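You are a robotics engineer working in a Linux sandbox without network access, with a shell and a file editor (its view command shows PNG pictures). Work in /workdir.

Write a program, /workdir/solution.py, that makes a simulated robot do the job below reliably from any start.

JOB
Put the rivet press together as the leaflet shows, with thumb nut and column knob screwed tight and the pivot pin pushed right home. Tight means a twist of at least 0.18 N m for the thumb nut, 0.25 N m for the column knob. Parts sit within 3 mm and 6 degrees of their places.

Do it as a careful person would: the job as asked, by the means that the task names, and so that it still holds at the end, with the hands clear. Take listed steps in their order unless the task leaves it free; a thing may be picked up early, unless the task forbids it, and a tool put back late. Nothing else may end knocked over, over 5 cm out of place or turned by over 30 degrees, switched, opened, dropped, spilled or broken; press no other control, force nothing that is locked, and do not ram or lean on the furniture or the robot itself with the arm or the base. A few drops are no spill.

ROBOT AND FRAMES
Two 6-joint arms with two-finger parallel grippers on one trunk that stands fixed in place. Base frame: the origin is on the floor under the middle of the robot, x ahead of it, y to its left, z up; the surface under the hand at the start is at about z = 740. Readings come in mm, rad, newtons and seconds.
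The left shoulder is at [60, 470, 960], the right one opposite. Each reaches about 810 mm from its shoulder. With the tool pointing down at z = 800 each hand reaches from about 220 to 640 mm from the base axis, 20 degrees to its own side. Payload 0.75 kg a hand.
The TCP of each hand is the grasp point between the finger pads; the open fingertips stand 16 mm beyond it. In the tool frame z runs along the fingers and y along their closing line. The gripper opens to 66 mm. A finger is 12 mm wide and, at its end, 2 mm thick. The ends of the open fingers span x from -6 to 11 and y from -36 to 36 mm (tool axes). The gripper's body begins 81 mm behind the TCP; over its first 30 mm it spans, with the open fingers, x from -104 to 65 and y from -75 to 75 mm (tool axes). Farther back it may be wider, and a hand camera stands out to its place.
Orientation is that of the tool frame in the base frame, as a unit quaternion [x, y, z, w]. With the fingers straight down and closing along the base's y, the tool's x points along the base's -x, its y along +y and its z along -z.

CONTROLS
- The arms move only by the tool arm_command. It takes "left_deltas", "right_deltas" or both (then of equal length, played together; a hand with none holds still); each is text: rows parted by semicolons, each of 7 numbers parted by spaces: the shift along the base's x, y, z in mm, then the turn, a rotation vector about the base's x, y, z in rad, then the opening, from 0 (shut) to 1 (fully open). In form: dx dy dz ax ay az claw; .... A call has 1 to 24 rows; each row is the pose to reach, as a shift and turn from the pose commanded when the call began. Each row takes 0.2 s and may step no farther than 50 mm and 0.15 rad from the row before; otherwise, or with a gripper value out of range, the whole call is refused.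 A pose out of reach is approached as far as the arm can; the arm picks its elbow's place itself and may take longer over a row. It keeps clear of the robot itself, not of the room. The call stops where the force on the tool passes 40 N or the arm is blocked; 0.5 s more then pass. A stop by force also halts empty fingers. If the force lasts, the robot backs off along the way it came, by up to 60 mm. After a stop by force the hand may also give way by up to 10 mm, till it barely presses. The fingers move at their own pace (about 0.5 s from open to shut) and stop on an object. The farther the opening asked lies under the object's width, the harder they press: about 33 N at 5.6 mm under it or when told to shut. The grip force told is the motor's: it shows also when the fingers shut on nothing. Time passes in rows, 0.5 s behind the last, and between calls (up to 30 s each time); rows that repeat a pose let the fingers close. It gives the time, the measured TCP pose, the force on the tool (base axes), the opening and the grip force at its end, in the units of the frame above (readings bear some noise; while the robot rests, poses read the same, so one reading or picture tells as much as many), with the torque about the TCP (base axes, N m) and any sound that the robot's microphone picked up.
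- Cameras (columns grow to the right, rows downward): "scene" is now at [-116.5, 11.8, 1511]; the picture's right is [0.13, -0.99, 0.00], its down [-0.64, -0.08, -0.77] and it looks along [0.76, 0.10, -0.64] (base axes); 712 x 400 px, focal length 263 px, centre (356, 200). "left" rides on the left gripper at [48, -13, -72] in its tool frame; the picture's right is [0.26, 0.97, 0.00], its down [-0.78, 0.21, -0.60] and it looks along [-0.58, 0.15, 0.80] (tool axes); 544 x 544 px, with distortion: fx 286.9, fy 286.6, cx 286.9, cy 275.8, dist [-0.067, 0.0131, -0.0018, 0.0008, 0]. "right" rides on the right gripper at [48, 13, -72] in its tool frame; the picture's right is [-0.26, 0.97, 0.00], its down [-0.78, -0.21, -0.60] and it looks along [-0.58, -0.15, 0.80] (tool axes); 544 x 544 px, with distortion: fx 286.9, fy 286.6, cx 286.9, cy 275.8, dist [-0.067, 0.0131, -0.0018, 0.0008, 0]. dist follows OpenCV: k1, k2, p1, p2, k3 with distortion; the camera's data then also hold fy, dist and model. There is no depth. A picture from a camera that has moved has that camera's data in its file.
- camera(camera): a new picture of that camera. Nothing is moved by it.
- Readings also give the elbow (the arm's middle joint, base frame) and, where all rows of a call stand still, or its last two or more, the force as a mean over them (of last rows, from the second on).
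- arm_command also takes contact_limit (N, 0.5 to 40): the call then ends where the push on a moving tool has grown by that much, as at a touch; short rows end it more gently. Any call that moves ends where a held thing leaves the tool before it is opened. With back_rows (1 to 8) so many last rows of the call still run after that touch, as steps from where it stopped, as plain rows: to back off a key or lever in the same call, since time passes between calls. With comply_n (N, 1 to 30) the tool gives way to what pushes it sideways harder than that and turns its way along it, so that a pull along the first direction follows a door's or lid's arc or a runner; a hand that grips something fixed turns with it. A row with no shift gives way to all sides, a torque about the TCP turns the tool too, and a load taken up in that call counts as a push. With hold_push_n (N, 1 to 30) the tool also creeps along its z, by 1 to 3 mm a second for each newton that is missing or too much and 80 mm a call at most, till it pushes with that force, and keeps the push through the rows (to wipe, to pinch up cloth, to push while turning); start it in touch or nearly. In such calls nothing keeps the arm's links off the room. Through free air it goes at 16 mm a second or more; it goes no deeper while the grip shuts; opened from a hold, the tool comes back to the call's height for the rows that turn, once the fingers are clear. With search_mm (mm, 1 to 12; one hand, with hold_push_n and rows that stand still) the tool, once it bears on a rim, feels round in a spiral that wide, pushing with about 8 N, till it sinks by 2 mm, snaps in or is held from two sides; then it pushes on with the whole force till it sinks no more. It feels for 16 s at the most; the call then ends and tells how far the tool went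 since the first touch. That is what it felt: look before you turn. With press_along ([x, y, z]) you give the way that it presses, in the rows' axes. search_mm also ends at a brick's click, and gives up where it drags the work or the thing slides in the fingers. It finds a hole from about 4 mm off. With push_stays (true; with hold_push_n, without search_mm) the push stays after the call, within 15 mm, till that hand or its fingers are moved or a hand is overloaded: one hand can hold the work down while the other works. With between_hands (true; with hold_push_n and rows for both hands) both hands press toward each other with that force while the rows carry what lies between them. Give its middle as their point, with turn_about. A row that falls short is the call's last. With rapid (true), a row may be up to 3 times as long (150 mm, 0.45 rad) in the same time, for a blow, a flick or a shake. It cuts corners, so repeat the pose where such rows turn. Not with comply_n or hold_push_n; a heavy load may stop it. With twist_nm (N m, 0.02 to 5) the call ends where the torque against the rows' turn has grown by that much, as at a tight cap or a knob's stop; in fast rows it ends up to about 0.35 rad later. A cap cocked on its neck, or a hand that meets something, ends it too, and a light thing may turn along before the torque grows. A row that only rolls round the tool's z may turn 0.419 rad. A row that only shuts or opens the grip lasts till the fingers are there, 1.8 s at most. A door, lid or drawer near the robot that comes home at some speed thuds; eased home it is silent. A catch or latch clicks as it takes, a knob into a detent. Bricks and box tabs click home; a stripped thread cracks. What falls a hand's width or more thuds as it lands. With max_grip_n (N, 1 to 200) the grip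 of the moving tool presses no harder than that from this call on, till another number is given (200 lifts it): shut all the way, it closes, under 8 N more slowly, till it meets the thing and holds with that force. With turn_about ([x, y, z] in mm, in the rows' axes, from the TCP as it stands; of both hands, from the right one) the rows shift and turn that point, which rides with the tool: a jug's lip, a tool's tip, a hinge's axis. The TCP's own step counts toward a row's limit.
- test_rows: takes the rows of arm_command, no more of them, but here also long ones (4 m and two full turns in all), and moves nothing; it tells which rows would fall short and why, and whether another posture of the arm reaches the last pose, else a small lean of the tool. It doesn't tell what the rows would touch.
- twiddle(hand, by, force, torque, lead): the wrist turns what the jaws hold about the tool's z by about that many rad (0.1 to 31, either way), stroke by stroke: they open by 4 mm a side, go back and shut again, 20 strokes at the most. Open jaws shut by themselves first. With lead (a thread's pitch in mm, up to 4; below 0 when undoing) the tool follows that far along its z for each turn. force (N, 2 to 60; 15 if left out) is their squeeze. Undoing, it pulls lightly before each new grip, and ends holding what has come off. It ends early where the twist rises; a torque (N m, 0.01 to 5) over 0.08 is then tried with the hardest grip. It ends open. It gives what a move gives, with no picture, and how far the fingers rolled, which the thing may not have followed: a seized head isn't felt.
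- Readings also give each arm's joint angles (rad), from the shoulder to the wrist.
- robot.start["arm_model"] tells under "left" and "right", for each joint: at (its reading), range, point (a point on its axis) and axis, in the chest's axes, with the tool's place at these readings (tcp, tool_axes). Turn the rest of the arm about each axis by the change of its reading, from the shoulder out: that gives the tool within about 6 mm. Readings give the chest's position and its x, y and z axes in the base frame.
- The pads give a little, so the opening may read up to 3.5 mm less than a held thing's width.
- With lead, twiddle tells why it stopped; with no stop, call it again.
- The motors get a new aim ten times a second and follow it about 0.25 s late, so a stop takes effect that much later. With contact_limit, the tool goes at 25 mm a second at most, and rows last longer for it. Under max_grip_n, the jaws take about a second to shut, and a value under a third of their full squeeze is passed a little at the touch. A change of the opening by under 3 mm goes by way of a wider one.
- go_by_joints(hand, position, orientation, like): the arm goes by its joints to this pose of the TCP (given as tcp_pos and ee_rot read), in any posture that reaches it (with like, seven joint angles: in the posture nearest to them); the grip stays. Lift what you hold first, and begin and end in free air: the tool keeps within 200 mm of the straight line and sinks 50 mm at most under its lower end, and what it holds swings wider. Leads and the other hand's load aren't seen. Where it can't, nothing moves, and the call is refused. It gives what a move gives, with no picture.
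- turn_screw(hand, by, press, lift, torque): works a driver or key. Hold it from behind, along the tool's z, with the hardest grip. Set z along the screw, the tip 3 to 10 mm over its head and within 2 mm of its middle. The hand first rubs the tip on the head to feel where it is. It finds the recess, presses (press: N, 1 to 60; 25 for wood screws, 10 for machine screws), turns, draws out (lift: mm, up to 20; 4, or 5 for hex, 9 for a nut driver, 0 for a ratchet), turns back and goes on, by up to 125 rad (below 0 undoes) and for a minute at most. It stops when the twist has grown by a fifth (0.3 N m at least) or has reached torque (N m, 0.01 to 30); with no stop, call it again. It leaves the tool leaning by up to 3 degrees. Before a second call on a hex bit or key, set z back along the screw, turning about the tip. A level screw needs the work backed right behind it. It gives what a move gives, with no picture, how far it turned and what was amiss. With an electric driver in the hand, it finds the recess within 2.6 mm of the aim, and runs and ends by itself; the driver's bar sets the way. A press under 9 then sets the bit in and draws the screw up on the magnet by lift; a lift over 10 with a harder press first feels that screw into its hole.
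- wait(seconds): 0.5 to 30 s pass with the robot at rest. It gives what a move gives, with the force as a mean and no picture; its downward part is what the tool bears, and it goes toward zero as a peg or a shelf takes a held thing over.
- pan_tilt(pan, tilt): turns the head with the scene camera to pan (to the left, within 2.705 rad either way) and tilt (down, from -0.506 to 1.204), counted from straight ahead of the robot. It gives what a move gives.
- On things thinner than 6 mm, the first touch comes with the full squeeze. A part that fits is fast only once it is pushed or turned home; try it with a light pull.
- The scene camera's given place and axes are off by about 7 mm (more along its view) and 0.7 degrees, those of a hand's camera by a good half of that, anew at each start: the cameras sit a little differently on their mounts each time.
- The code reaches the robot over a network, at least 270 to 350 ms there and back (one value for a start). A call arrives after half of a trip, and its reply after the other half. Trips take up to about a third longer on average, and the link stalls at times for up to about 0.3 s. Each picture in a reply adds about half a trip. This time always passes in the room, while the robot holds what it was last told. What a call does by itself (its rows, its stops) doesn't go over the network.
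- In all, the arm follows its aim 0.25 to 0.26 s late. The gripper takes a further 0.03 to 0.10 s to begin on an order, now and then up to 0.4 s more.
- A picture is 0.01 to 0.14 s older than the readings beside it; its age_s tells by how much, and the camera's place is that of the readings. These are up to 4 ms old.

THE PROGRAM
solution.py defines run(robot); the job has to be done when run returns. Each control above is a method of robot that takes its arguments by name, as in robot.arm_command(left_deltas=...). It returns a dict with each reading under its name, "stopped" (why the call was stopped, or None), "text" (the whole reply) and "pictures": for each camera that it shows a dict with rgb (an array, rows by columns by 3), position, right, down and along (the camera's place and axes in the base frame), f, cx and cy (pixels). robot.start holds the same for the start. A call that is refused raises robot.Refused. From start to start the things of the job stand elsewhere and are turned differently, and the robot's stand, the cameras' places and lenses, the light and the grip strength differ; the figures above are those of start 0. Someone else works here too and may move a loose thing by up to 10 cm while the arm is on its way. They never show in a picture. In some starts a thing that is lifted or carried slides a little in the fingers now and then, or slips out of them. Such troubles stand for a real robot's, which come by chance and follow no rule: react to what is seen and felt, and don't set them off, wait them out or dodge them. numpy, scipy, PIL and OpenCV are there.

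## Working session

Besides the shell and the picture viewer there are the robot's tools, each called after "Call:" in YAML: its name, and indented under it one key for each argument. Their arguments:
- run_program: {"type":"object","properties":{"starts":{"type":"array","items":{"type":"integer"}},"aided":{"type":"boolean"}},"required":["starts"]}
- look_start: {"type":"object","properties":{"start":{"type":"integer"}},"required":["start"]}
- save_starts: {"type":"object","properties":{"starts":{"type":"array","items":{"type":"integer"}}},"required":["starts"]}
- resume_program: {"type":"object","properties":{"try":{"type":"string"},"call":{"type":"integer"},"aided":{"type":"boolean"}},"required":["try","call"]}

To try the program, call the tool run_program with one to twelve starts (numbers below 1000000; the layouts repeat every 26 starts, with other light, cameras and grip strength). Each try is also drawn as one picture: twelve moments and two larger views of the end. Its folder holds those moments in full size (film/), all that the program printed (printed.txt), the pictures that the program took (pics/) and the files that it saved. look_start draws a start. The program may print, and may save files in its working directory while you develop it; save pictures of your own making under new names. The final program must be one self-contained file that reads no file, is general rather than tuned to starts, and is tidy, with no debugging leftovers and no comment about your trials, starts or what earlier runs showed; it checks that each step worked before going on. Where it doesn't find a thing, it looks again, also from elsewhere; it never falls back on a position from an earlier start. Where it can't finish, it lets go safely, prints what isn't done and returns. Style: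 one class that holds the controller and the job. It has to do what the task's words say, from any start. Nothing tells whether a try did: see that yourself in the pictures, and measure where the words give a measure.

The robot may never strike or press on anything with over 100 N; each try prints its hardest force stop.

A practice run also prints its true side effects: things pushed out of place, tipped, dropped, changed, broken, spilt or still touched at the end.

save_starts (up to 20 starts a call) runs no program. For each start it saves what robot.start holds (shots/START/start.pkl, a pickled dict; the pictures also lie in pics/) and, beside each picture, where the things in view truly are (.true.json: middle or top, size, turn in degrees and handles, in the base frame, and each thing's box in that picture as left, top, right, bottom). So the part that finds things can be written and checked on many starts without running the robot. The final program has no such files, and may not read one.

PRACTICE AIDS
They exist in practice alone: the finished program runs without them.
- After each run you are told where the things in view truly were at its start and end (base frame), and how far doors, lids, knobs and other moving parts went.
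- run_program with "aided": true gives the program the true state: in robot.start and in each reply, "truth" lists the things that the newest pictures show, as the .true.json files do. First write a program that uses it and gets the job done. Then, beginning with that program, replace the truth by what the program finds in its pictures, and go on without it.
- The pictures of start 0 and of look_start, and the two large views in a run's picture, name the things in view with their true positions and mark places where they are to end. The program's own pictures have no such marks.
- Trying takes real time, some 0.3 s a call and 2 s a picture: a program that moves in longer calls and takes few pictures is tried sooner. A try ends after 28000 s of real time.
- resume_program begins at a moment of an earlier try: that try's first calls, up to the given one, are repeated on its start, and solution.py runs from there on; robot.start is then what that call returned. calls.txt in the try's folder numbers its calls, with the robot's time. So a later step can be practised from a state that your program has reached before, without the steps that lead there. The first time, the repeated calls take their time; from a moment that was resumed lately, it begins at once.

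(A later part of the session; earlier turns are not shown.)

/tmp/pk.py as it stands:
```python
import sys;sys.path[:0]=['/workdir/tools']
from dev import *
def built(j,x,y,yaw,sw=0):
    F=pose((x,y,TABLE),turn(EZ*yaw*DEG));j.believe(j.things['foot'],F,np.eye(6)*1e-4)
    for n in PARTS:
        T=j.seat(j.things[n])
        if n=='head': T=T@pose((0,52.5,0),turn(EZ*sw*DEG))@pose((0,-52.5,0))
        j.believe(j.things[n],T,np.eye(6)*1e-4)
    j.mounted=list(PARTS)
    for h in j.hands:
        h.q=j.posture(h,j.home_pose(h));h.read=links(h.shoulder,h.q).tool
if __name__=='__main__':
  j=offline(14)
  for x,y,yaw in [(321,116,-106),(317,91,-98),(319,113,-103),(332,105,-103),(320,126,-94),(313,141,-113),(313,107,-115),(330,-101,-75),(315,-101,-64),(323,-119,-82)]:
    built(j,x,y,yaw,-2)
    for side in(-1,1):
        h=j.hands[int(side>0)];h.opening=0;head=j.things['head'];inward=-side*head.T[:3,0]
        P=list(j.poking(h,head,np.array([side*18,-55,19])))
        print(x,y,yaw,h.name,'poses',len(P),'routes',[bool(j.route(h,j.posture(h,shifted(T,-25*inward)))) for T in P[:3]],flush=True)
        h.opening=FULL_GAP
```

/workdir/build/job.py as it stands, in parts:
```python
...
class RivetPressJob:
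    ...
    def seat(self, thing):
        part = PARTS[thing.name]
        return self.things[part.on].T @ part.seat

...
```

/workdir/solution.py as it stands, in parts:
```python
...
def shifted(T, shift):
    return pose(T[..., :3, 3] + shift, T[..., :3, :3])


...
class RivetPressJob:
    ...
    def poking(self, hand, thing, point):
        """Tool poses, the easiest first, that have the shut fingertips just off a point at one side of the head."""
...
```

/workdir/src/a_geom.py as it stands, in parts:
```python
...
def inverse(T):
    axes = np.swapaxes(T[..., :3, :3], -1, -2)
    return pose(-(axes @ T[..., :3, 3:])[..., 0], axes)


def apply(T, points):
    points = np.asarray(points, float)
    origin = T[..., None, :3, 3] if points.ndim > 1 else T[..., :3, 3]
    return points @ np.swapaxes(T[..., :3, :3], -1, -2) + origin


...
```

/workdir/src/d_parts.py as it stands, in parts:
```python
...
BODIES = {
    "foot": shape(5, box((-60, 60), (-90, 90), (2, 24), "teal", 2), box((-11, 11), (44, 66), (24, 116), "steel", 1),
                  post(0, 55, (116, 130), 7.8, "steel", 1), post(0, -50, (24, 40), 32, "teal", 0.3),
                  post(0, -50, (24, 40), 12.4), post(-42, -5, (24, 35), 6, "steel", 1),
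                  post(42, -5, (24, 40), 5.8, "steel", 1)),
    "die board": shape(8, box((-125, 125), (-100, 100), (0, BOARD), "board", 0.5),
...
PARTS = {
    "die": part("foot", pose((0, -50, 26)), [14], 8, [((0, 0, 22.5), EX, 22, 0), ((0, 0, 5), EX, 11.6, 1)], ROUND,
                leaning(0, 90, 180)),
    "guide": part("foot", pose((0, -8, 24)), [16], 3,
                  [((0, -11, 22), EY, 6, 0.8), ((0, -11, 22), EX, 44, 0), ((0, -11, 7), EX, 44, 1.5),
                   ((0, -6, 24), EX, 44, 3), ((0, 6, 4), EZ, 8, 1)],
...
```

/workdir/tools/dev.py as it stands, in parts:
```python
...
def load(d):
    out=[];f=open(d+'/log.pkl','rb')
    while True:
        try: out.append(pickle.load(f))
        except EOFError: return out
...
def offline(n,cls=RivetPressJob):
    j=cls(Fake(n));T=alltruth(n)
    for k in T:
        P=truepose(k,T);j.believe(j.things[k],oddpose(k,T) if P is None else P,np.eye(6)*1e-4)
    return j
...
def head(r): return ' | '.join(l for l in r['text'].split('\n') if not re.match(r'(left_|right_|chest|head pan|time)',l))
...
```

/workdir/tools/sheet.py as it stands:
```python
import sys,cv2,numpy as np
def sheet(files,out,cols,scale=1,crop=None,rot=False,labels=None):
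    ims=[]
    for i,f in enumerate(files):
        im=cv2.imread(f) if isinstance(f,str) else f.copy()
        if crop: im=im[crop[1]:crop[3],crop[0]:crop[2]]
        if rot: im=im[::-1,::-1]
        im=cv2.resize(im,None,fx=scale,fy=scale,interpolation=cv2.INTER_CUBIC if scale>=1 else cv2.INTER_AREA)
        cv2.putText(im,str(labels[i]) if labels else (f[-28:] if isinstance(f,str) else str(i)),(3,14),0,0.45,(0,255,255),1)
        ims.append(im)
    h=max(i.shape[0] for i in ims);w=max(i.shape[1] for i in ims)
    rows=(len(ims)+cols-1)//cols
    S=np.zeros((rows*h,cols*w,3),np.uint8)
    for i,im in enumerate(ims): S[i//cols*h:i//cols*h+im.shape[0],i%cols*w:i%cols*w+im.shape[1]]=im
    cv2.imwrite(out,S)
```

```bash
cd /workdir; grep -H "POKE.*\(begin\|end\)" runs/048_start*/out.txt | cut -c9-200; tail -75 runs/052_start146/calls.txt | awk '{printf "%s:%s%s ",$1,$2,substr($4,1,1)}'; echo; sed -n 986,1193p solution.py
```

```text
_start104/out.txt: 721  1476 POKE pin begin out 0.4 sw -0.5 head [-0.4  2. ] ram [ -0.7 -49. ] lever [ -2.  -83.9] pin [  5.6 -13.2] knob y-81.0 F [ 2.2  4.7 -1.4]
_start104/out.txt: 771  1603 POKE pin begin out 0.2 sw -1.7 head [-1.4  1.8] ram [ -2.6 -49.4] lever [ -4.2 -83.3] pin [  3.7 -13.6] knob y-81.0 F [2.9 5.2 0.1]
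_start104/out.txt: 821  1733 POKE pin begin out 2.1 sw -2.4 head [-1.4  1.8] ram [ -2.6 -49.4] lever [ -5.2 -83.5] pin [  5.6 -13.2] knob y-81.0 F [ 3.2  3.1 -3.6]
_start104/out.txt: 844  1783 POKE pin end out 0.6 sw -2.9 head [-1.4  1.8] ram [ -2.6 -49.4] lever [ -5.2 -83.5] pin [  3.7 -13.6] knob y-81.0 F [ 2.5  4.3 -0.3]
_start104/out.txt: 844  1783 POKE head begin out 0.6 sw -2.9 head [-1.4  1.8] ram [ -2.6 -49.4] lever [ -5.2 -83.5] pin [  3.7 -13.6] knob y-81.0 F [-0.3  1.4  1.2]
_start104/out.txt: 866  1825 POKE head end out 0.4 sw 0.4 head [0.6 2.2] ram [  0.5 -49.8] lever [ -0.1 -83.5] pin [  5.6 -13.2] knob y-81.0 F [ 2.1 -2.6 -1.8]
_start105/out.txt: 696  1439 POKE pin begin out 0.4 sw -1.7 head [-1.7  1.5] ram [ -3.1 -50.5] lever [ -4.1 -84.1] pin [  3.1 -13.8] knob y84.0 F [ 2.6  4.3 -1.8]
_start105/out.txt: 746  1558 POKE pin begin out 0.5 sw -2.3 head [-1.7  1.5] ram [ -3.1 -50.5] lever [ -4.1 -84.1] pin [  3.1 -13.8] knob y84.0 F [-1.8 -2.9 -0.1]
_start105/out.txt: 795  1678 POKE pin begin out 0.6 sw -1.8 head [-1.7  1.5] ram [ -3.1 -50.5] lever [ -4.1 -84.1] pin [  3.1 -13.8] knob y84.0 F [-1.  -1.1  0.3]
_start107/out.txt: 771  1620 POKE pin begin out 0.6 sw -2.0 head [-0.4  1.3] ram [ -1.3 -51. ] lever [ -1.1 -83.6] pin [  4.4 -13.4] knob y128.0 F [-3.9 -0.7  0.5]
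_start107/out.txt: 794  1664 POKE pin end out 0.4 sw -3.2 head [-1.3  1.8] ram [ -2.6 -51.4] lever [ -2.4 -84.1] pin [  3.  -13.9] knob y128.0 F [ 0.3  1.5 -2.8]
_start107/out.txt: 794  1664 POKE head begin out 0.4 sw -3.2 head [-1.3  1.8] ram [ -2.6 -51.4] lever [ -2.4 -84.1] pin [  3.  -13.9] knob y128.0 F [-1.5  1.8 -0.5]
_start107/out.txt: 820  1710 POKE head end out 0.3 sw 0.7 head [0.9 1.8] ram [  2.3 -50.6] lever [  3.4 -83.7] pin [  6.6 -13.5] knob y128.0 F [ 2.3 -4.7 -0.8]
_start108/out.txt: 726  1566 POKE pin begin out 0.2 sw -2.4 head [-1.2  1.6] ram [ -4.  -50.1] lever [ -4.6 -83.5] pin [  3.3 -13.9] knob y-56.0 F [ 0.5  6.3 -1.4]
_start108/out.txt: 773  1679 POKE pin begin out 0.1 sw -2.6 head [-1.2  1.6] ram [ -4.  -50.1] lever [ -4.6 -83.5] pin [  3.3 -13.9] knob y-56.0 F [-1.2 -0.2  0.4]
_start108/out.txt: 822  1802 POKE pin begin out 0.1 sw -2.7 head [-1.2  1.6] ram [ -4.  -50.1] lever [ -4.6 -83.5] pin [  3.3 -13.9] knob y-56.0 F [-1.4 -1.1  0.1]
_start109/out.txt: 764  1689 POKE pin begin out 0.5 sw -1.5 head [-1.7  1.5] ram [ -3.5 -50. ] lever [ -4.  -83.6] pin [  3.4 -13.7] knob y71.0 F [ 1.4  3.6 -1.4]
_start109/out.txt: 814  1813 POKE pin begin out 0.6 sw -2.2 head [-2.1  2.4] ram [ -3.5 -50. ] lever [ -4.9 -84. ] pin [  2.5 -14.1] knob y71.0 F [-0.5 -1.   0.4]
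_start109/out.txt: 865  1947 POKE pin begin out 0.4 sw -2.3 head [-2.1  2.4] ram [ -3.5 -50. ] lever [ -4.9 -84. ] pin [  2.1 -13.2] knob y71.0 F [-0.3 -0.9  0.3]
_start110/out.txt: 657  1414 POKE pin begin out -0.0 sw -2.2 head [-1.4  1.8] ram [ -3.4 -50.6] lever [ -4.2 -83.3] pin [  2.7 -13.7] knob y82.0 F [ 1.9  5.  -3. ]
_start110/out.txt: 707  1540 POKE pin begin out 0.2 sw -2.0 head [-1.4  1.8] ram [ -3.4 -50.6] lever [ -5.2 -83.5] pin [  2.7 -13.7] knob y82.0 F [ 3.5  7.2 -0.5]
_start110/out.txt: 775  1694 POKE pin begin out 2.6 sw -1.9 head [-1.4  1.8] ram [ -3.4 -50.6] lever [ -4.2 -83.3] pin [  5.8 -14.2] knob y82.0 F [ 3.3  4.2 -2.9]
_start110/out.txt: 796  1736 POKE pin end out 0.3 sw -2.1 head [-1.4  1.8] ram [ -3.4 -50.6] lever [ -4.2 -83.3] pin [  2.7 -13.7] knob y82.0 F [ 3.   5.1 -0.9]
_start110/out.txt: 796  1736 POKE head begin out 0.3 sw -2.1 head [-1.4  1.8] ram [ -3.4 -50.6] lever [ -4.2 -83.3] pin [  2.7 -13.7] knob y82.0 F [ 0.1 -0.1 -0.5]
_start110/out.txt: 818  1778 POKE head end out 0.6 sw 0.7 head [-0.2  1. ] ram [ -0.5 -50. ] lever [ -0.1 -83.5] pin [  4.8 -14.3] knob y82.0 F [ 2.6 -2.4 -2.2]
_start111/out.txt: 721  1451 POKE pin begin out -0.1 sw -2.7 head [-1.8  1.3] ram [ -3.  -51.2] lever [ -3.1 -83.5] pin [  2.9 -13.6] knob y163.0 F [-3.7 -0.9  0.8]
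_start111/out.txt: 743  1494 POKE pin end out -0.1 sw -2.9 head [-1.8  1.3] ram [ -3.  -51.2] lever [ -3.1 -83.5] pin [  2.9 -13.6] knob y163.0 F [ 4.   2.  -0.8]
_start111/out.txt: 743  1494 POKE head begin out -0.1 sw -2.9 head [-1.8  1.3] ram [ -3.  -51.2] lever [ -3.1 -83.5] pin [  2.9 -13.6] knob y163.0 F [0.2 1.8 0.2]
_start111/out.txt: 769  1556 POKE pin begin out inf sw -0.8 head [-0.8  1.1] ram [ -0.9 -50.5] lever [ -0.1 -84. ] pin [  4.9 -13.9] knob y163.0 F [3.8 1.4 1.6]
_start113/out.txt: 751  1538 POKE pin begin out 0.5 sw -2.7 head [-1.4  1.8] ram [ -3.6 -49.6] lever [ -3.2 -83.1] pin [  2.7 -13.7] knob y149.0 F [ 2.9  3.9 -2.4]
_start113/out.txt: 815  1691 POKE pin begin out 0.2 sw -2.4 head [-1.4  1.8] ram [ -3.6 -49.6] lever [ -3.2 -83.1] pin [  2.7 -13.7] knob y149.0 F [ 2.2  4.5 -1.6]
_start113/out.txt: 995  2071 POKE pin begin out 0.2 sw -2.5 head [-1.4  1.8] ram [ -3.6 -49.6] lever [ -4.2 -83.3] pin [  2.5 -12.8] knob y149.0 F [ 0.9  4.4 -1. ]
_start117/out.txt: 598  1208 POKE pin begin out -0.1 sw -2.1 head [-0.5  1.3] ram [ -2.2 -50.1] lever [ -2.3 -84.6] pin [  4.2 -14.3] knob y-154.0 F [-1.1  0.3 -2.6]
_start117/out.txt: 620  1250 POKE pin end out 0.2 sw -3.3 head [-1.4  1.8] ram [ -3.1 -49.7] lever [ -3.2 -84.1] pin [  3.3 -13.8] knob y-154.0 F [ 3.1  1.6 -1.3]
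_start117/out.txt: 620  1250 POKE head begin out 0.2 sw -3.3 head [-1.4  1.8] ram [ -3.1 -49.7] lever [ -3.2 -84.1] pin [  3.3 -13.8] knob y-154.0 F [-2.   2.3  0. ]
_start117/out.txt: 654  1305 POKE head end out 0.1 sw -1.3 head [-0.5  1.3] ram [ -0.4 -51. ] lever [ -0.1 -84.5] pin [  5.5 -13.8] knob y-154.0 F [ 2.3 -5.3 -1.7]
_start126/out.txt: 883  1951 POKE pin begin out 0.1 sw -2.3 head [-2.1  1.9] ram [ -2.5 -50.3] lever [ -3.1 -84.4] pin [  3.  -13.8] knob y137.0 F [ 2.7  3.7 -0.8]
_start126/out.txt: 894  1995 POKE pin begin out -0.8 sw -2.3 head [-2.1  1.9] ram [ -2.5 -50.3] lever [ -3.1 -84.4] pin [  3.  -13.8] knob y137.0 F [ 1.7  0.5 -0.8]
_start126/out.txt: 905  2037 POKE pin begin out -0.3 sw -2.3 head [-2.1  1.9] ram [ -2.5 -50.3] lever [ -3.1 -84.4] pin [  3.  -13.8] knob y137.0 F [1.3 0.8 0.8]
_start128/out.txt: 820  1816 POKE pin begin out 2.0 sw -2.5 head [-1.3  1.8] ram [ -3.1 -50.1] lever [ -3.8 -84.5] pin [  5.3 -13.9] knob y-50.0 F [-4.  -2.2  1.3]
_start128/out.txt: 843  1863 POKE pin end out 0.4 sw -2.7 head [-1.3  1.8] ram [ -3.1 -50.1] lever [ -3.8 -84.5] pin [  3.  -13.9] knob y-50.0 F [ 2.   1.2 -2.6]
_start128/out.txt: 843  1863 POKE head begin out 0.4 sw -2.7 head [-1.3  1.8] ram [ -3.1 -50.1] lever [ -3.8 -84.5] pin [  3.  -13.9] knob y-50.0 F [-1.4  2.3 -0.3]
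_start128/out.txt: 865  1907 POKE head end out 0.4 sw 0.7 head [0.5 0.9] ram [  1. -51.] lever [  1.2 -83.6] pin [  6.2 -14.4] knob y-50.0 F [ 1.9 -5.8 -1.4]
628:1386.8a 629:1388.9a 630:1393.0a 631:1393.4c 632:1394.4c 633:1397.7a 634:1399.2a 635:1400.7a 636:1401.2c 637:1402.3c 638:1405.2a 639:1405.6c 640:1406.8c 641:1410.7a 642:1412.4a 643:1414.2a 644:1415.9a 645:1417.7a 646:1419.0a 647:1419.4c 648:1420.5c 649:1422.5a 650:1424.0a 651:1426.5a 652:1426.8c 653:1428.3c 654:1433.3a 655:1437.8a 656:1442.3a 657:1449.8a 658:1450.2c 659:1451.5c 660:1454.2a 661:1454.6c 662:1455.5c 663:1457.6a 664:1458.0c 665:1459.1c 666:1461.2a 667:1461.6c 668:1462.6c 669:1464.6a 670:1465.0c 671:1465.9c 672:1467.9a 673:1470.6a 674:1471.0c 675:1472.1c 676:1476.8a 677:1478.3a 678:1482.7a 679:1486.0a 680:1495.3a 681:1498.1a 682:1498.5c 683:1499.4c 684:1502.1a 685:1502.6c 686:1503.4c 687:1505.4a 688:1505.8c 689:1506.7c 690:1508.6a 691:1509.0c 692:1509.9c 693:1511.9a 694:1512.2c 695:1513.2c 696:1516.5a 697:1516.9c 698:1518.0c 699:1520.1a 700:1523.5a 701:1526.1a 702:1531.2a 

# What a hand's readings may be off by: joint zeros, tool and shoulder places, stray (which changes as the arm
# moves) and the camera's mount.
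HAND_DOUBT = np.r_[np.array([1.3, 0.8, 0.9, 4.5, 2.0, 2.5]) * DEG, [3.0, 2.0, 6.0], [2.0] * 3,
                   [0.7] * 3, [0.3 * DEG] * 3, [0.3] * 3, [0.15 * DEG] * 3]
STRAY = np.arange(12, 18)
GRIP_DOUBT = np.array([0.8, 0.8, 0.8, 1.5 * DEG, 3 * DEG, 1.5 * DEG])  # how a part may shift about the pads
# How far off a thing may be where it is first seen: a loose part, a large thing, and that laid flat on the table.
FOUND_DOUBT = np.array([4, 4, 4, 7 * DEG, 7 * DEG, 8 * DEG])
LANDMARK_DOUBT = np.array([12, 12, 10, 3 * DEG, 3 * DEG, 7 * DEG])
FLAT_DOUBT = np.array([12, 12, 0.3, 0.003, 0.003, 4 * DEG])
DRAGGED_DOUBT = np.array([6, 6, 0.3, 0.003, 0.003, 3 * DEG])
SHOVED_DOUBT = np.array([1.2, 1.2, 0.4, 0.4 * DEG, 0.4 * DEG, 2 * DEG])
SWIVEL_DOUBT = np.array([0.6, 0.6, 1, 1.2 * DEG, 1.2 * DEG, 6 * DEG])  # the head has play on its column
LANDMARKS = ("foot", "die board", "ram board")
SCAN = 2 * np.pi * np.minimum(np.arange(24) / 22, 1)  # phases of one to and fro that ends at rest
PATIENCE = 20  # how many steps in a row may bring no further part onto the press
RIGHT_HOME = 1.0  # how far the pin may seem to stand out
STRAIGHT = 1.3  # how far the ram may be left to the side of the die
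STROKE = 2.7  # how far the wrist rolls either way when screwing


class Setback(Exception):
    """A step that did not work out."""


class RivetPressJob:
    """Drives both arms, keeps track of hands and parts with a Kalman filter, and does the assembly."""

    def __init__(self, robot):
        self.robot = robot
        self.hands = []
        for side, name, nominal in ((1, "left", LEFT_CAMERA), (-1, "right", RIGHT_CAMERA)):
            mount = camera_mount(develop(robot.start["pictures"][name]), nominal, robot.start[name + "_finger_gap"])
            self.hands.append(Record(
                name=name, side=side, shoulder=SHOULDER * (1, side, 1), mount=mount, error=np.zeros(24),
                slots=24 * len(self.hands) + np.arange(24), read=None, aim=None, opening=FULL_GAP, load=None,
                sag=JOINT_SAG.copy(), friction=JOINT_FRICTION.copy(), going=np.zeros(6), give=np.zeros(6)))
        self.things = {name: Record(name=name, body=body, T=None, holder=None, slots=48 + 6 * i + np.arange(6))
                       for i, (name, body) in enumerate(BODIES.items())}
        self.grips = {name: grips_of(BODIES[name], part.pinches, part.twist) for name, part in PARTS.items()}
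        self.grips["foot"] = grips_of(BODIES["foot"], BOSS_PINCHES)
        self.begun, self.mounted, self.pin_pushed, self.squeeze, self.sweeps = [], [], False, 25.0, cycle(SWEEPS)
        self.cov = np.diag(np.r_[HAND_DOUBT, HAND_DOUBT, np.ones(6 * len(BODIES))] ** 2)
        self.note(robot.start)

    # ------------------------------------------------------------ where hands and things are

    def other(self, hand):
        return self.hands[hand is self.hands[0]]

    def note(self, reply):
        """Takes in the readings of a reply."""
        for hand in self.hands:
            read = pose(reply[hand.name + "_tcp_pos"], Rotation.from_quat(reply[hand.name + "_ee_rot"]).as_matrix())
            if hand.read is not None:
                moved = difference(read, hand.read)
                kept = np.exp(-max(norm(moved[:3]) + 150 * norm(moved[3:]) - 0.6, 0) / 200)
                stray = hand.slots[STRAY]
                hand.error[STRAY] *= kept
                self.cov[stray] *= kept
                self.cov[:, stray] *= kept
                self.cov[stray, stray] += (1 - kept ** 2) * HAND_DOUBT[STRAY] ** 2
            hand.read, hand.q = read, joint_angles(hand.shoulder, read)
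            hand.gap = reply[hand.name + "_finger_gap"]
            hand.force = np.array(reply.get(hand.name + "_mean force", reply[hand.name + "_ft_force"]))
            hand.twist = -float(read[:3, 2] @ reply[hand.name + "_torque"])
        self.readings = reply
        return reply

    def tool(self, hand, q=None, error=None):
        """Where the tool truly is at the given joint readings (by default the present ones)."""
        q, error = hand.q if q is None else q, hand.error if error is None else error
        return nudged(links(hand.shoulder + error[9:12], q + error[:6]).tool @ pose(error[6:9]), error[STRAY])

    def camera(self, hand, error=None):
        error = hand.error if error is None else error
        return self.tool(hand, error=error) @ nudged(hand.mount, error[18:])

    def posture(self, hand, T):
        """The joint readings at which the tool truly is at T (one pose or a stack)."""
        stray = hand.error[STRAY]
        T = pose(T[..., :3, 3] - stray[:3], turn(-stray[3:]) @ T[..., :3, :3]) @ pose(-hand.error[6:9])
        return joint_angles(hand.shoulder + hand.error[9:12], T) - hand.error[:6]

    def place(self, thing):
        """A thing's pose in the base frame; that of a held thing is kept in the tool frame."""
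        return self.tool(thing.holder) @ thing.T if thing.holder else thing.T

    def believe(self, thing, T, cov, holder=None):
        """Starts afresh with a thing at the base frame pose T."""
        back = inverse(self.tool(holder)) if holder else np.eye(4)
        axes = np.kron(np.eye(2), back[:3, :3])
        thing.T, thing.holder = back @ T, holder
        self.cov[thing.slots] = self.cov[:, thing.slots] = 0
        self.cov[np.ix_(thing.slots, thing.slots)] = axes @ cov @ axes.T

    def forget(self, thing):
        for name in [thing.name] + self.mounted * (thing.name == "foot"):
            self.things[name].T = self.things[name].holder = None
        if thing.name in self.mounted:
            self.mounted.remove(thing.name)

    def unsettle(self, thing, times):
        """Allows for a thing having shifted with all that is on it; if it is held, about the pads."""
        group = [thing] + [self.things[name] for name in self.mounted if thing.name in ("foot", PARTS[name].on)]
        if thing.holder:
            centre, doubt = PAD, GRIP_DOUBT
        elif thing.name not in PARTS:
            centre, doubt = thing.T[:3, 3], FLAT_DOUBT / 10
        elif thing.name not in self.mounted:
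            centre, doubt = apply(thing.T, thing.body.middle), SHOVED_DOUBT
        elif thing.name == "head":
            centre, doubt = apply(thing.T, PARTS["head"].lead), SWIVEL_DOUBT
        else:
            centre, doubt = apply(thing.T, thing.body.middle), FOUND_DOUBT / 4
        spread = np.zeros((len(self.cov), 6))
        for member in (member for member in group if member.T is not None):
            spread[member.slots] = times * lever_arm(member.T[:3, 3] - centre) * doubt
        self.cov += spread @ spread.T

    def standing(self, *without):
        """(body, pose) of each thing whose place is known."""
        return [(t.body, self.place(t)) for t in self.things.values()
                if t.T is not None and not any(t is w for w in without)]

    def sensitivity(self, hand, frame):
        """How frame(hand, error=...) is nudged by each entry of the filter's state."""
        J, T = np.zeros((6, len(self.cov))), frame(hand)
        for slot, step in zip(hand.slots, 1e-4 * np.eye(24)):
            J[:, slot] = difference(frame(hand, error=hand.error + step), T) / 1e-4
        return J

    def correct(self, change):
        for hand in self.hands:
            hand.error += change[hand.slots]
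        for thing in self.things.values():
            if thing.T is not None:
                thing.T = nudged(thing.T, change[thing.slots])

    def snap(self, hand):
        """A new picture from a hand's camera."""
        view = develop(self.robot.camera(camera=hand.name)["pictures"][hand.name])
        view.hand, view.T, view.readings, view.fits = hand, self.camera(hand), self.readings, {}
        mask_fingers(view, self.tool(hand), hand.gap)
        return view

    def measure(self, view, thing):
        """Corrects hands and things by what the picture shows of one thing; tells whether it was seen."""
        hand, mate = view.hand, self.other(view.hand)
        for last in (False, True):
            view.T, T = self.camera(hand), self.place(thing)
            view.screens = hand_solids(self.tool(mate), mate.gap)
            H = -lever_arm(T[:3, 3] - view.T[:3, 3]) @ self.sensitivity(hand, self.camera)
            if thing.holder:
                tool = self.tool(thing.holder)
                H += lever_arm(T[:3, 3] - tool[:3, 3]) @ self.sensitivity(thing.holder, self.tool)
            H[:, thing.slots] = np.kron(np.eye(2), tool[:3, :3] if thing.holder else np.eye(3))
            doubt = H @ self.cov @ H.T
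            fit = view.fits[thing.name] = fit_pose([view], thing.body, T, doubt, self.standing(thing))
            if fit is None or fit.surprise > 6 or min(fit.match - 0.2, fit.share) < (0.15 if fit.doubt < 6 else 0.3):
                return False
            gain = self.cov @ H.T @ np.linalg.inv(doubt)
            self.correct(gain @ fit.step)
            if last or norm(fit.step[:3]) < 8:
                self.cov -= gain @ (doubt - fit.cov) @ gain.T
                self.cov = (self.cov + self.cov.T) / 2
                view.T = self.camera(hand)
                return True

    def look(self, hand):
        return self.study(self.snap(hand))

    def sighted(self, hand, thing):
        """A new picture that shows a thing, sought ever farther from where it should be; a held one may be hidden."""
        view = self.look(hand)
        fit = view.fits.get(thing.name)
        if thing.holder and (fit is None or fit.share < 0.15):
            return view
        for times in (2, 5, 10):
            if thing.name in view.seen:
                break
            self.unsettle(thing, times)
            if self.measure(view, thing):
                view.seen.add(thing.name)
        if thing.name not in view.seen:
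            if not thing.holder:
                self.forget(thing)
            raise Setback("the " + thing.name + " is not where it should be")
        return view

    def study(self, view):
        """Measures every known thing in a picture, the largest first."""
        sizes, view.T = {}, self.camera(view.hand)
        for thing in self.things.values():
            if thing.T is not None and thing.name != "leaflet":
                T = self.place(thing)
                distance = norm(apply(T, thing.body.middle) - view.T[:3, 3])
                share = in_sight(view, *project(view, apply(T, thing.body.point))).mean()
                if share > 0.15 and distance < 450:
                    sizes[thing.name] = share * thing.body.radius / distance
        view.seen = {name for name in sorted(sizes, key=sizes.get, reverse=True)
                     if self.measure(view, self.things[name])}
        view.maps = {}
        return view

    # ------------------------------------------------------------ moving
```

```bash
cd /workdir; cat > /tmp/pk2.py <<'E'
import sys;sys.path[:0]=['/workdir/tools','/tmp']
from pk import *
j=offline(14)
for name in('ram','spring','lever','pin'):
  for dx in(-1,-2,-3,-4):
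    built(j,321,116,-106,-2);h=j.hands[0];h.opening=0;head=j.things['head']
    j.things[name].T=shifted(j.things[name].T,dx*head.T[:3,0]);t=time.time()
    print(name,dx,len(list(j.poking(h,head,np.array([-18,-55,19])))),'%.1fs'%(time.time()-t))
E
python3 /tmp/pk2.py; ls runs/052_start144/pics | tail -12; ls runs/052_start146/pics | tail -8; sed -n 427,490p solution.py
```

```text
ram -1 44 0.6s
ram -2 27 0.6s
ram -3 12 0.6s
ram -4 0 0.6s
spring -1 52 0.6s
spring -2 40 0.6s
spring -3 24 0.6s
spring -4 16 0.6s
lever -1 64 0.5s
lever -2 64 0.6s
lever -3 64 0.5s
lever -4 63 0.5s
pin -1 64 0.5s
pin -2 64 0.5s
pin -3 64 0.5s
pin -4 64 0.6s
952_left.json
952_left.png
953_right.json
953_right.png
955_left.json
955_left.png
956_right.json
956_right.png
959_left.json
959_left.png
960_right.json
960_right.png
750_right.json
750_right.png
751_left.json
751_left.png
753_right.json
753_right.png
754_left.json
754_left.png
def pixel_doubt(view, edges, T, cov):
    """How many pixels the edges may lie off, if the body's pose has this covariance."""
    points = apply(T, edges.points)
    slope = trace(view, points, edges.tangents @ T[:3, :3].T)[3]
    J = np.c_[slope, cross(points - T[:3, 3], slope)]
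    return float(np.sqrt(((J @ cov) * J).sum(1).mean()))


def hunt(sights, T, cov, doubt):
    """The nudge of T, drawn from cov, that lays the edges of (view, edges) pairs best on the pictures."""
    random = np.random.default_rng(0)
    root = np.linalg.cholesky(cov + 1e-12 * np.eye(6))
    best, scale = np.zeros((1, 6)), 1.3
    while doubt * scale > 1:
        draws = np.vstack([best, best[random.integers(len(best), size=1500)] + scale * random.normal(size=(1500, 6))])
        blur = min((1, 2, 4, 8), key=lambda b: abs(b - doubt * scale / 4))
        poses = nudged(T, draws @ root.T)
        score = sum(edge_scores(view, edges, poses, blur) for view, edges in sights)
        score /= sum(min(len(edges.points), 120) for _, edges in sights)
        best = draws[np.argsort(0.002 * (draws ** 2).sum(1) - score)[:25]]
        scale *= 0.4
    return root @ best[0]


def fit_pose(views, body, start, cov, others=()):
    """The pose of a body, near start by cov, that fits the edges in the views; None if they hardly show it."""
    def sights_at(T):
        sights = [(view, visible_edges(view, body, T, others)) for view in views]
        return [(view, edges) for view, edges in sights if len(edges.points) > 10]

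    T, sights = start, sights_at(start)
    if not sights:
        return None
    doubt = max(pixel_doubt(view, edges, T, cov) for view, edges in sights)
    if doubt > 1.2:
        T = nudged(T, hunt(sights, T, cov, doubt))
    prior = np.linalg.inv(cov)
    for spread in (3, 2, 2, 1.4, 1.4, 1, 1)[0 if doubt > 8 else 1:]:
        A, b = prior.copy(), prior @ difference(start, T)
        found = expected = 0.0
        sights = sights_at(T)
        for view, edges in sights:
            points = apply(T, edges.points)
            pixels, depth, normal, slope = trace(view, points, edges.tangents @ T[:3, :3].T)
            offset, trust = edge_offsets(view, pixels, normal, spread)
            J = np.c_[slope, cross(points - T[:3, 3], slope)]
            blur = (0.6 * spread) ** 2 + (0.25 * view.f[0] / depth) ** 2
            weight = trust * edges.weight / blur * min(0.7, 50 / len(points))
            A += J.T @ (J * weight[:, None])
            b += J.T @ (weight * offset)
            found += trust @ edges.weight
            expected += edges.weight.sum()
        if not sights:
            return None
        T = nudged(T, np.linalg.solve(A, b))
    step = difference(T, start)
    return Record(T=T, step=step, cov=np.linalg.inv(A), match=found / expected, amount=expected, doubt=doubt,
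                  surprise=float(np.sqrt(step @ prior @ step)), share=max(edges.share for _, edges in sights))


# ---------------------------------------------------------------- arms

SHOULDER = np.array([60.0, 470.0, 960.0])
UPPER_ARM, FOREARM, TOOL_LENGTH = np.array([60.0, 0.0, 300.0]), 300.0, 199.7
```

```bash
cd /workdir; cat > /tmp/sw.py <<'E'
import sys;sys.path[:0]=['/workdir/tools']
from dev import *
for d in sorted(glob.glob('runs/048_start*')):
    V=sorted(int(os.path.basename(f)[:4]) for f in glob.glob(d+'/views/*.pkl'))
    for l in open(d+'/out.txt'):
        if 'POKE' in l and ('POKE head' in l or 'POKE pin begin' in l):
            n=int(l.split()[0]);v=max(k for k in V if k<=n);th=pickle.load(open(d+'/views/%04d.pkl'%v,'rb'))['things']
            if 'head' not in th or 'lever' not in th: continue
            S=th['foot']@PARTS['head'].seat;R=inverse(S)@th['head']
            side=lambda k:apply(inverse(th['foot'])@th[k],BODIES[k].middle)[0] if k in th else np.nan
            inh=lambda k:apply(inverse(th['head'])@th[k],BODIES[k].middle)[0] if k in th else np.nan
            m=re.search(r'ram \[ *(\S+).*lever \[ *(\S+)',l)
            print(d[-3:],'y%4.0f'%th['foot'][1,3],n,' '.join(l.split()[3:5]).ljust(10),'true ram',m[1].ljust(4),'lever',m[2].ljust(4),'| pos %.1f yaw %.1f col %.1f'%(apply(R,PARTS['ram'].seat[:3,3])[0],105*R[1,0],apply(R,(0,52.5,16))[0]),'| ram %.1f die %.1f lever %.1f knob %.1f'%tuple(map(side,('ram','die','lever','knob'))),'| in head: ram %.1f spring %.1f lever %.1f'%tuple(map(inh,('ram','spring','lever'))))
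E
python3 /tmp/sw.py
```

```text
104 y 110 721 pin begin  true ram -0.7 lever -2.  | pos -0.5 yaw -0.7 col 0.3 | ram -0.6 die 0.5 lever -0.8 knob 1.1 | in head: ram -0.3 spring -0.5 lever -0.7
104 y 110 771 pin begin  true ram -2.6 lever -4.2 | pos -1.7 yaw -2.4 col 0.4 | ram -2.5 die -0.1 lever -3.6 knob 1.2 | in head: ram -0.5 spring -0.6 lever -0.4
104 y 111 821 pin begin  true ram -2.6 lever -5.2 | pos -2.4 yaw -2.5 col 0.2 | ram -2.7 die 0.2 lever -3.8 knob 1.4 | in head: ram -0.5 spring -0.5 lever -1.0
104 y 111 844 head begin true ram -2.6 lever -5.2 | pos -2.9 yaw -3.1 col 0.2 | ram -2.1 die -0.1 lever -4.4 knob -0.2 | in head: ram 0.7 spring 0.1 lever -0.9
104 y 110 854 head step  true ram -2.6 lever -5.2 | pos -2.8 yaw -3.0 col 0.3 | ram -2.3 die 0.2 lever -4.2 knob -0.3 | in head: ram 0.3 spring -0.1 lever -1.1
104 y 110 857 head step  true ram -2.6 lever -5.2 | pos -2.3 yaw -2.6 col 0.4 | ram -1.9 die 0.3 lever -3.8 knob -0.3 | in head: ram 0.2 spring -0.2 lever -1.2
104 y 110 857 head step  true ram -2.6 lever -5.2 | pos -2.3 yaw -2.6 col 0.4 | ram -1.9 die 0.3 lever -3.8 knob -0.3 | in head: ram 0.2 spring -0.2 lever -1.2
104 y 111 860 head step  true ram -1.6 lever -3.2 | pos -1.4 yaw -1.7 col 0.4 | ram -0.9 die 0.3 lever -2.6 knob -0.3 | in head: ram 0.2 spring -0.3 lever -1.2
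104 y 111 860 head step  true ram -1.6 lever -3.2 | pos -1.4 yaw -1.7 col 0.4 | ram -0.9 die 0.3 lever -2.6 knob -0.3 | in head: ram 0.2 spring -0.3 lever -1.2
104 y 111 863 head step  true ram 0.5  lever -0.1 | pos 0.8 yaw 0.5 col 0.5 | ram 1.3 die 0.3 lever 0.5 knob -0.3 | in head: ram 0.2 spring -0.4 lever -1.2
104 y 111 866 head end   true ram 0.5  lever -0.1 | pos 0.4 yaw -0.0 col 0.6 | ram 0.8 die 0.1 lever -0.3 knob -0.3 | in head: ram 0.2 spring -0.5 lever -1.2
105 y 109 696 pin begin  true ram -3.1 lever -4.1 | pos -1.7 yaw -3.0 col 1.3 | ram -2.0 die 0.2 lever -2.3 knob 1.4 | in head: ram -0.3 spring -0.4 lever 0.3
105 y 110 746 pin begin  true ram -3.1 lever -4.1 | pos -2.3 yaw -2.8 col 0.7 | ram -1.8 die 0.8 lever -2.4 knob 1.2 | in head: ram 0.3 spring 0.0 lever 0.2
105 y 110 795 pin begin  true ram -3.1 lever -4.1 | pos -1.8 yaw -2.4 col 1.0 | ram -1.3 die 0.9 lever -1.0 knob 1.6 | in head: ram -0.1 spring 0.3 lever 0.1
107 y-106 771 pin begin  true ram -1.3 lever -1.1 | pos -2.0 yaw -2.2 col -0.1 | ram -2.8 die -0.0 lever -2.7 knob -0.1 | in head: ram -0.4 spring 1.1 lever 0.9
107 y-106 794 head begin true ram -2.6 lever -2.4 | pos -3.2 yaw -3.4 col 0.1 | ram -2.5 die -0.6 lever -3.9 knob -0.2 | in head: ram 0.9 spring 1.4 lever 0.9
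107 y-106 805 head step  true ram -2.6 lever -2.4 | pos -3.8 yaw -4.1 col 0.1 | ram -3.8 die -0.4 lever -4.8 knob -0.2 | in head: ram 0.3 spring 0.8 lever 0.8
107 y-106 808 head step  true ram -2.2 lever -2.4 | pos -3.6 yaw -3.8 col 0.1 | ram -3.5 die -0.4 lever -4.4 knob -0.2 | in head: ram 0.3 spring 0.5 lever 0.7
107 y-106 808 head step  true ram -2.2 lever -2.4 | pos -3.6 yaw -3.8 col 0.1 | ram -3.5 die -0.4 lever -4.4 knob -0.2 | in head: ram 0.3 spring 0.5 lever 0.7
107 y-106 811 head step  true ram -1.3 lever -0.2 | pos -2.2 yaw -2.4 col 0.1 | ram -2.0 die -0.4 lever -2.5 knob -0.2 | in head: ram 0.4 spring 0.5 lever 0.7
107 y-106 811 head step  true ram -1.3 lever -0.2 | pos -2.2 yaw -2.4 col 0.1 | ram -2.0 die -0.4 lever -2.5 knob -0.2 | in head: ram 0.4 spring 0.5 lever 0.7
107 y-106 814 head step  true ram 0.1  lever 1.2  | pos -1.0 yaw -1.1 col 0.1 | ram -0.6 die -0.4 lever -0.6 knob -0.2 | in head: ram 0.5 spring 0.6 lever 0.9
107 y-106 814 head step  true ram 0.1  lever 1.2  | pos -1.0 yaw -1.1 col 0.1 | ram -0.6 die -0.4 lever -0.6 knob -0.2 | in head: ram 0.5 spring 0.6 lever 0.9
107 y-106 817 head step  true ram 2.3  lever 3.4  | pos 0.9 yaw 0.8 col 0.1 | ram 1.4 die -0.4 lever 2.1 knob -0.2 | in head: ram 0.5 spring 0.5 lever 0.9
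107 y-106 820 head end   true ram 2.3  lever 3.4  | pos 0.7 yaw 0.7 col 0.0 | ram 0.9 die -0.5 lever 1.9 knob -0.2 | in head: ram 0.1 spring 0.6 lever 1.0
108 y 134 726 pin begin  true ram -4.  lever -4.6 | pos -2.4 yaw -3.2 col 1.1 | ram -2.7 die 0.4 lever -2.4 knob 1.1 | in head: ram -0.6 spring -0.9 lever 0.2
108 y 134 773 pin begin  true ram -4.  lever -4.6 | pos -2.6 yaw -3.1 col 0.8 | ram -2.2 die -0.2 lever -2.8 knob 1.0 | in head: ram 0.0 spring -0.4 lever -0.3
108 y 134 822 pin begin  true ram -4.  lever -4.6 | pos -2.7 yaw -3.3 col 0.7 | ram -2.5 die -0.3 lever -4.0 knob 0.9 | in head: ram -0.1 spring 0.1 lever -1.1
109 y 108 764 pin begin  true ram -3.5 lever -4.  | pos -1.5 yaw -1.9 col 0.5 | ram -1.9 die -0.3 lever -1.8 knob 0.8 | in head: ram -0.4 spring -0.5 lever 0.0
109 y 109 814 pin begin  true ram -3.5 lever -4.9 | pos -2.2 yaw -2.5 col 0.6 | ram -2.0 die 0.3 lever -2.1 knob 1.0 | in head: ram -0.1 spring 0.6 lever 0.2
109 y 109 865 pin begin  true ram -3.5 lever -4.9 | pos -2.3 yaw -2.4 col 0.4 | ram -2.2 die 0.3 lever -1.9 knob 0.8 | in head: ram -0.2 spring 1.2 lever 0.3
110 y 115 657 pin begin  true ram -3.4 lever -4.2 | pos -2.2 yaw -2.9 col 1.0 | ram -2.6 die -0.7 lever -2.1 knob 1.4 | in head: ram -0.7 spring -0.9 lever 0.2
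110 y 116 707 pin begin  true ram -3.4 lever -5.2 | pos -2.0 yaw -3.0 col 1.1 | ram -2.7 die -0.4 lever -2.2 knob 1.8 | in head: ram -0.9 spring -1.4 lever 0.1
110 y 115 775 pin begin  true ram -3.4 lever -4.2 | pos -1.9 yaw -2.6 col 0.9 | ram -2.5 die -0.4 lever -1.6 knob 1.2 | in head: ram -0.9 spring -0.5 lever 0.3
110 y 114 796 head begin true ram -3.4 lever -4.2 | pos -2.1 yaw -3.1 col 0.9 | ram -2.8 die 0.4 lever -2.5 knob 1.0 | in head: ram -0.6 spring 0.1 lever 0.8
110 y 115 806 head step  true ram -3.4 lever -4.2 | pos -2.5 yaw -3.2 col 0.9 | ram -2.5 die 0.3 lever -2.0 knob 1.0 | in head: ram -0.3 spring -0.2 lever 0.8
110 y 115 809 head step  true ram -3.4 lever -4.2 | pos -2.2 yaw -2.9 col 0.9 | ram -2.1 die 0.4 lever -1.3 knob 1.0 | in head: ram -0.3 spring -0.1 lever 0.8
110 y 115 809 head step  true ram -3.4 lever -4.2 | pos -2.2 yaw -2.9 col 0.9 | ram -2.1 die 0.4 lever -1.3 knob 1.0 | in head: ram -0.3 spring -0.1 lever 0.8
110 y 115 812 head step  true ram -2.4 lever -2.  | pos -1.0 yaw -1.6 col 0.9 | ram -0.9 die 0.4 lever 0.4 knob 1.1 | in head: ram -0.3 spring -0.1 lever 0.9
110 y 115 812 head step  true ram -2.4 lever -2.  | pos -1.0 yaw -1.6 col 0.9 | ram -0.9 die 0.4 lever 0.4 knob 1.1 | in head: ram -0.3 spring -0.1 lever 0.9
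110 y 115 815 head step  true ram -0.5 lever -0.1 | pos 0.8 yaw 0.2 col 1.0 | ram 1.0 die 0.3 lever 2.9 knob 1.1 | in head: ram -0.3 spring -0.2 lever 0.9
110 y 115 818 head end   true ram -0.5 lever -0.1 | pos 0.7 yaw 0.0 col 1.0 | ram 0.9 die 0.3 lever 2.7 knob 1.1 | in head: ram -0.2 spring -0.3 lever 0.9
111 y-119 721 pin begin  true ram -3.  lever -3.1 | pos -2.7 yaw -2.6 col -0.1 | ram -3.3 die 0.2 lever -2.9 knob -0.1 | in head: ram -0.5 spring -0.8 lever 0.6
111 y-119 743 head begin true ram -3.  lever -3.1 | pos -2.9 yaw -3.1 col 0.0 | ram -3.0 die 0.4 lever -3.6 knob -0.3 | in head: ram 0.0 spring -0.5 lever 0.6
111 y-118 752 head step  true ram -3.  lever -3.1 | pos -2.5 yaw -2.6 col 0.1 | ram -2.8 die 0.3 lever -2.9 knob -0.3 | in head: ram -0.2 spring -0.5 lever 0.6
111 y-118 755 head step  true ram -2.1 lever -3.1 | pos -2.2 yaw -2.4 col 0.3 | ram -2.6 die 0.4 lever -2.2 knob -0.3 | in head: ram -0.4 spring -0.6 lever 0.7
111 y-118 755 head step  true ram -2.1 lever -3.1 | pos -2.2 yaw -2.4 col 0.3 | ram -2.6 die 0.4 lever -2.2 knob -0.3 | in head: ram -0.4 spring -0.6 lever 0.7
111 y-118 758 head step  true ram -0.9 lever -0.1 | pos -0.2 yaw -0.6 col 0.5 | ram -0.6 die 0.3 lever 0.6 knob -0.3 | in head: ram -0.5 spring -0.6 lever 0.7
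113 y 106 751 pin begin  true ram -3.6 lever -3.2 | pos -2.7 yaw -2.5 col 0.0 | ram -3.2 die -0.5 lever -2.1 knob 0.6 | in head: ram -0.8 spring -1.1 lever 0.7
113 y 106 815 pin begin  true ram -3.6 lever -3.2 | pos -2.4 yaw -3.0 col 0.6 | ram -3.2 die 0.1 lever -2.4 knob 1.0 | in head: ram -0.7 spring -0.7 lever 1.1
113 y 107 995 pin begin  true ram -3.6 lever -4.2 | pos -2.5 yaw -3.2 col 0.9 | ram -3.0 die -0.2 lever -2.4 knob 1.2 | in head: ram -0.8 spring -0.1 lever 0.6
117 y-107 598 pin begin  true ram -2.2 lever -2.3 | pos -2.1 yaw -2.1 col 0.2 | ram -2.3 die 0.2 lever -1.6 knob 0.4 | in head: ram -0.4 spring 0.3 lever 0.5
117 y-107 620 head begin true ram -3.1 lever -3.2 | pos -3.3 yaw -3.5 col 0.1 | ram -2.8 die -0.3 lever -4.2 knob -0.1 | in head: ram 0.6 spring 0.9 lever 0.5
117 y-107 630 head step  true ram -3.1 lever -3.2 | pos -3.6 yaw -3.5 col -0.1 | ram -3.3 die -0.4 lever -4.4 knob -0.3 | in head: ram 0.4 spring 1.3 lever 0.4
117 y-107 633 head step  true ram -2.2 lever -2.3 | pos -3.2 yaw -3.0 col -0.1 | ram -2.8 die -0.5 lever -3.7 knob -0.3 | in head: ram 0.3 spring 1.1 lever 0.4
117 y-107 633 head step  true ram -2.2 lever -2.3 | pos -3.2 yaw -3.0 col -0.1 | ram -2.8 die -0.5 lever -3.7 knob -0.3 | in head: ram 0.3 spring 1.1 lever 0.4
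117 y-107 636 head step  true ram -1.3 lever -1.  | pos -2.1 yaw -2.0 col -0.1 | ram -1.6 die -0.4 lever -2.2 knob -0.3 | in head: ram 0.4 spring 1.2 lever 0.4
117 y-107 636 head step  true ram -1.3 lever -1.  | pos -2.1 yaw -2.0 col -0.1 | ram -1.6 die -0.4 lever -2.2 knob -0.3 | in head: ram 0.4 spring 1.2 lever 0.4
117 y-107 639 head step  true ram -1.3 lever -1.  | pos -2.0 yaw -1.8 col -0.2 | ram -1.4 die -0.3 lever -2.0 knob -0.3 | in head: ram 0.5 spring 1.1 lever 0.4
117 y-107 639 head step  true ram -1.3 lever -1.  | pos -2.0 yaw -1.8 col -0.2 | ram -1.4 die -0.3 lever -2.0 knob -0.3 | in head: ram 0.5 spring 1.1 lever 0.4
117 y-107 642 head step  true ram -1.3 lever -0.1 | pos -1.7 yaw -1.5 col -0.2 | ram -1.2 die -0.3 lever -1.9 knob -0.3 | in head: ram 0.5 spring 1.1 lever 0.4
117 y-107 642 head step  true ram -1.3 lever -0.1 | pos -1.7 yaw -1.5 col -0.2 | ram -1.2 die -0.3 lever -1.9 knob -0.3 | in head: ram 0.5 spring 1.1 lever 0.4
117 y-107 645 head step  true ram 0.   lever -0.1 | pos -1.4 yaw -1.1 col -0.2 | ram -0.8 die -0.3 lever -1.4 knob -0.3 | in head: ram 0.6 spring 1.1 lever 0.4
117 y-107 645 head step  true ram 0.   lever -0.1 | pos -1.4 yaw -1.1 col -0.2 | ram -0.8 die -0.3 lever -1.4 knob -0.3 | in head: ram 0.6 spring 1.1 lever 0.4
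117 y-107 648 head step  true ram 0.   lever -0.1 | pos -1.1 yaw -0.9 col -0.2 | ram -0.5 die -0.2 lever -1.1 knob -0.3 | in head: ram 0.6 spring 1.1 lever 0.4
117 y-107 648 head step  true ram 0.   lever -0.1 | pos -1.1 yaw -0.9 col -0.2 | ram -0.5 die -0.2 lever -1.1 knob -0.3 | in head: ram 0.6 spring 1.1 lever 0.4
117 y-106 651 head step  true ram 0.   lever 1.3  | pos -0.3 yaw -0.1 col -0.1 | ram 0.3 die -0.2 lever 0.1 knob -0.3 | in head: ram 0.6 spring 1.1 lever 0.4
117 y-107 654 head end   true ram -0.4 lever -0.1 | pos -1.3 yaw -1.1 col -0.2 | ram -0.8 die -0.3 lever -1.6 knob -0.3 | in head: ram 0.6 spring 0.9 lever 0.4
126 y 124 883 pin begin  true ram -2.5 lever -3.1 | pos -2.3 yaw -2.4 col 0.2 | ram -3.2 die -0.0 lever -2.9 knob 0.2 | in head: ram -1.0 spring -1.6 lever 0.1
126 y 124 894 pin begin  true ram -2.5 lever -3.1 | pos -2.3 yaw -2.5 col 0.2 | ram -3.1 die 0.0 lever -2.9 knob 0.2 | in head: ram -0.9 spring -1.5 lever 0.1
126 y 124 905 pin begin  true ram -2.5 lever -3.1 | pos -2.3 yaw -2.5 col 0.2 | ram -3.0 die 0.0 lever -2.9 knob 0.2 | in head: ram -0.7 spring -1.3 lever 0.1
128 y-116 820 pin begin  true ram -3.1 lever -3.8 | pos -2.5 yaw -3.1 col 0.6 | ram -2.5 die 1.4 lever -3.1 knob 0.5 | in head: ram -0.0 spring -1.2 lever 0.1
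128 y-115 843 head begin true ram -3.1 lever -3.8 | pos -2.7 yaw -3.3 col 0.6 | ram -2.8 die -0.1 lever -3.3 knob 0.3 | in head: ram -0.1 spring 0.1 lever 0.4
128 y-116 853 head step  true ram -3.1 lever -3.8 | pos -3.1 yaw -3.6 col 0.5 | ram -3.0 die 0.3 lever -3.8 knob 0.1 | in head: ram 0.1 spring -0.7 lever 0.4
128 y-116 856 head step  true ram -3.1 lever -3.3 | pos -2.6 yaw -3.0 col 0.4 | ram -2.4 die 0.3 lever -3.0 knob 0.1 | in head: ram 0.1 spring -0.8 lever 0.4
128 y-116 856 head step  true ram -3.1 lever -3.3 | pos -2.6 yaw -3.0 col 0.4 | ram -2.4 die 0.3 lever -3.0 knob 0.1 | in head: ram 0.1 spring -0.8 lever 0.4
128 y-116 859 head step  true ram -0.8 lever -1.1 | pos -0.9 yaw -1.1 col 0.3 | ram -0.8 die 0.2 lever -0.8 knob 0.1 | in head: ram 0.0 spring -0.9 lever 0.4
128 y-116 859 head step  true ram -0.8 lever -1.1 | pos -0.9 yaw -1.1 col 0.3 | ram -0.8 die 0.2 lever -0.8 knob 0.1 | in head: ram 0.0 spring -0.9 lever 0.4
128 y-116 862 head step  true ram 1.   lever 1.2  | pos 0.9 yaw 0.6 col 0.3 | ram 0.9 die 0.3 lever 1.4 knob 0.0 | in head: ram 0.1 spring -0.9 lever 0.4
128 y-116 865 head end   true ram 1.   lever 1.2  | pos 0.7 yaw 0.6 col 0.2 | ram 0.2 die 0.3 lever 1.5 knob 0.0 | in head: ram -0.6 spring -0.8 lever 0.4
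```

```bash
cd /workdir; cp -r src /tmp/src_ctx14; cat tools/ed.py; grep -n "def poking\|def swivel\|def go_to_first\|^STRAIGHT\|def wanting" src/*; sed -n 1560,1606p solution.py
```

```text
def sub(f,*pairs):
    f='/workdir/'+f;s=open(f).read()
    for a,b in zip(pairs[::2],pairs[1::2]):
        assert s.count(a)==1,(f,a,s.count(a))
        s=s.replace(a,b)
    open(f,'w').write(s)
def span(f,start,end,new):
    f='/workdir/'+f;s=open(f).read();a=s.index(start);b=s.index(end,a+1) if end else len(s)
    open(f,'w').write(s[:a]+new+s[b:])
src/f_state.py:23:STRAIGHT = 1.3  # how far the ram may be left to the side of the die
src/h_view.py:28:    def go_to_first(self, hand, poses):
src/k_mount.py:246:    def poking(self, hand, thing, point):
src/k_mount.py:295:    def swivel(self):
src/m_job.py:81:    def wanting(self):
    def survey(self):
        """Checks where all things are and finds those that are not there, looking again from elsewhere if need be."""
        for shift in islice(self.sweeps, 3):
            views = self.sweep(shift)
            for _ in range(2):
                lost = set(LANDMARKS) & set(self.missing())
                self.identify(views, LANDMARKS, [(0.6, 3, 2, False)])
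                for thing in (self.things[name] for name in self.mounted):
                    if PARTS[thing.name].on not in self.missing() and (thing.T is None or not self.seated(thing)):
                        self.believe(thing, self.seat(thing), np.eye(6))
                self.calibrate(views)
                if not lost and not set(LANDMARKS) & set(self.missing()):
                    break
            self.identify(views, ["leaflet"], [(0.4, 3, 2, False)])
            self.identify(views, PARTS, ROUNDS)
            self.seek_at_seat(0.5)
            if not self.missing():
                return
        raise Setback("not to be found: " + ", ".join(self.missing()))

    def missing(self):
        return [name for name in (*LANDMARKS, *PARTS) if self.things[name].T is None]

    # ------------------------------------------------------------ choosing grips

    def seat(self, thing):
        part = PARTS[thing.name]
        return self.things[part.on].T @ part.seat

    def way_out(self, thing):
        """The direction, in the base frame, from which a part goes onto its seat."""
        part = PARTS[thing.name]
        return self.things[part.on].T[:3, :3] @ part.way

    def standoff(self, thing, leeway):
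        """How far out from its seat a part is, if it is within the leeway of its way in; else inf."""
        if self.things[PARTS[thing.name].on].T is None:
            return np.inf
        way, middle = self.way_out(thing), thing.body.middle
        off = apply(self.place(thing), middle) - apply(self.seat(thing), middle)
        return float(off @ way) if norm(cross(off, way)) < leeway else np.inf

    def engaged(self, thing):
        """Whether a part is on or in its rim."""
        part = PARTS[thing.name]
        return -30 < self.standoff(thing, 4 if part.twist else 12) < part.depth + 2
grep: src/__pycache__: Is a directory
```

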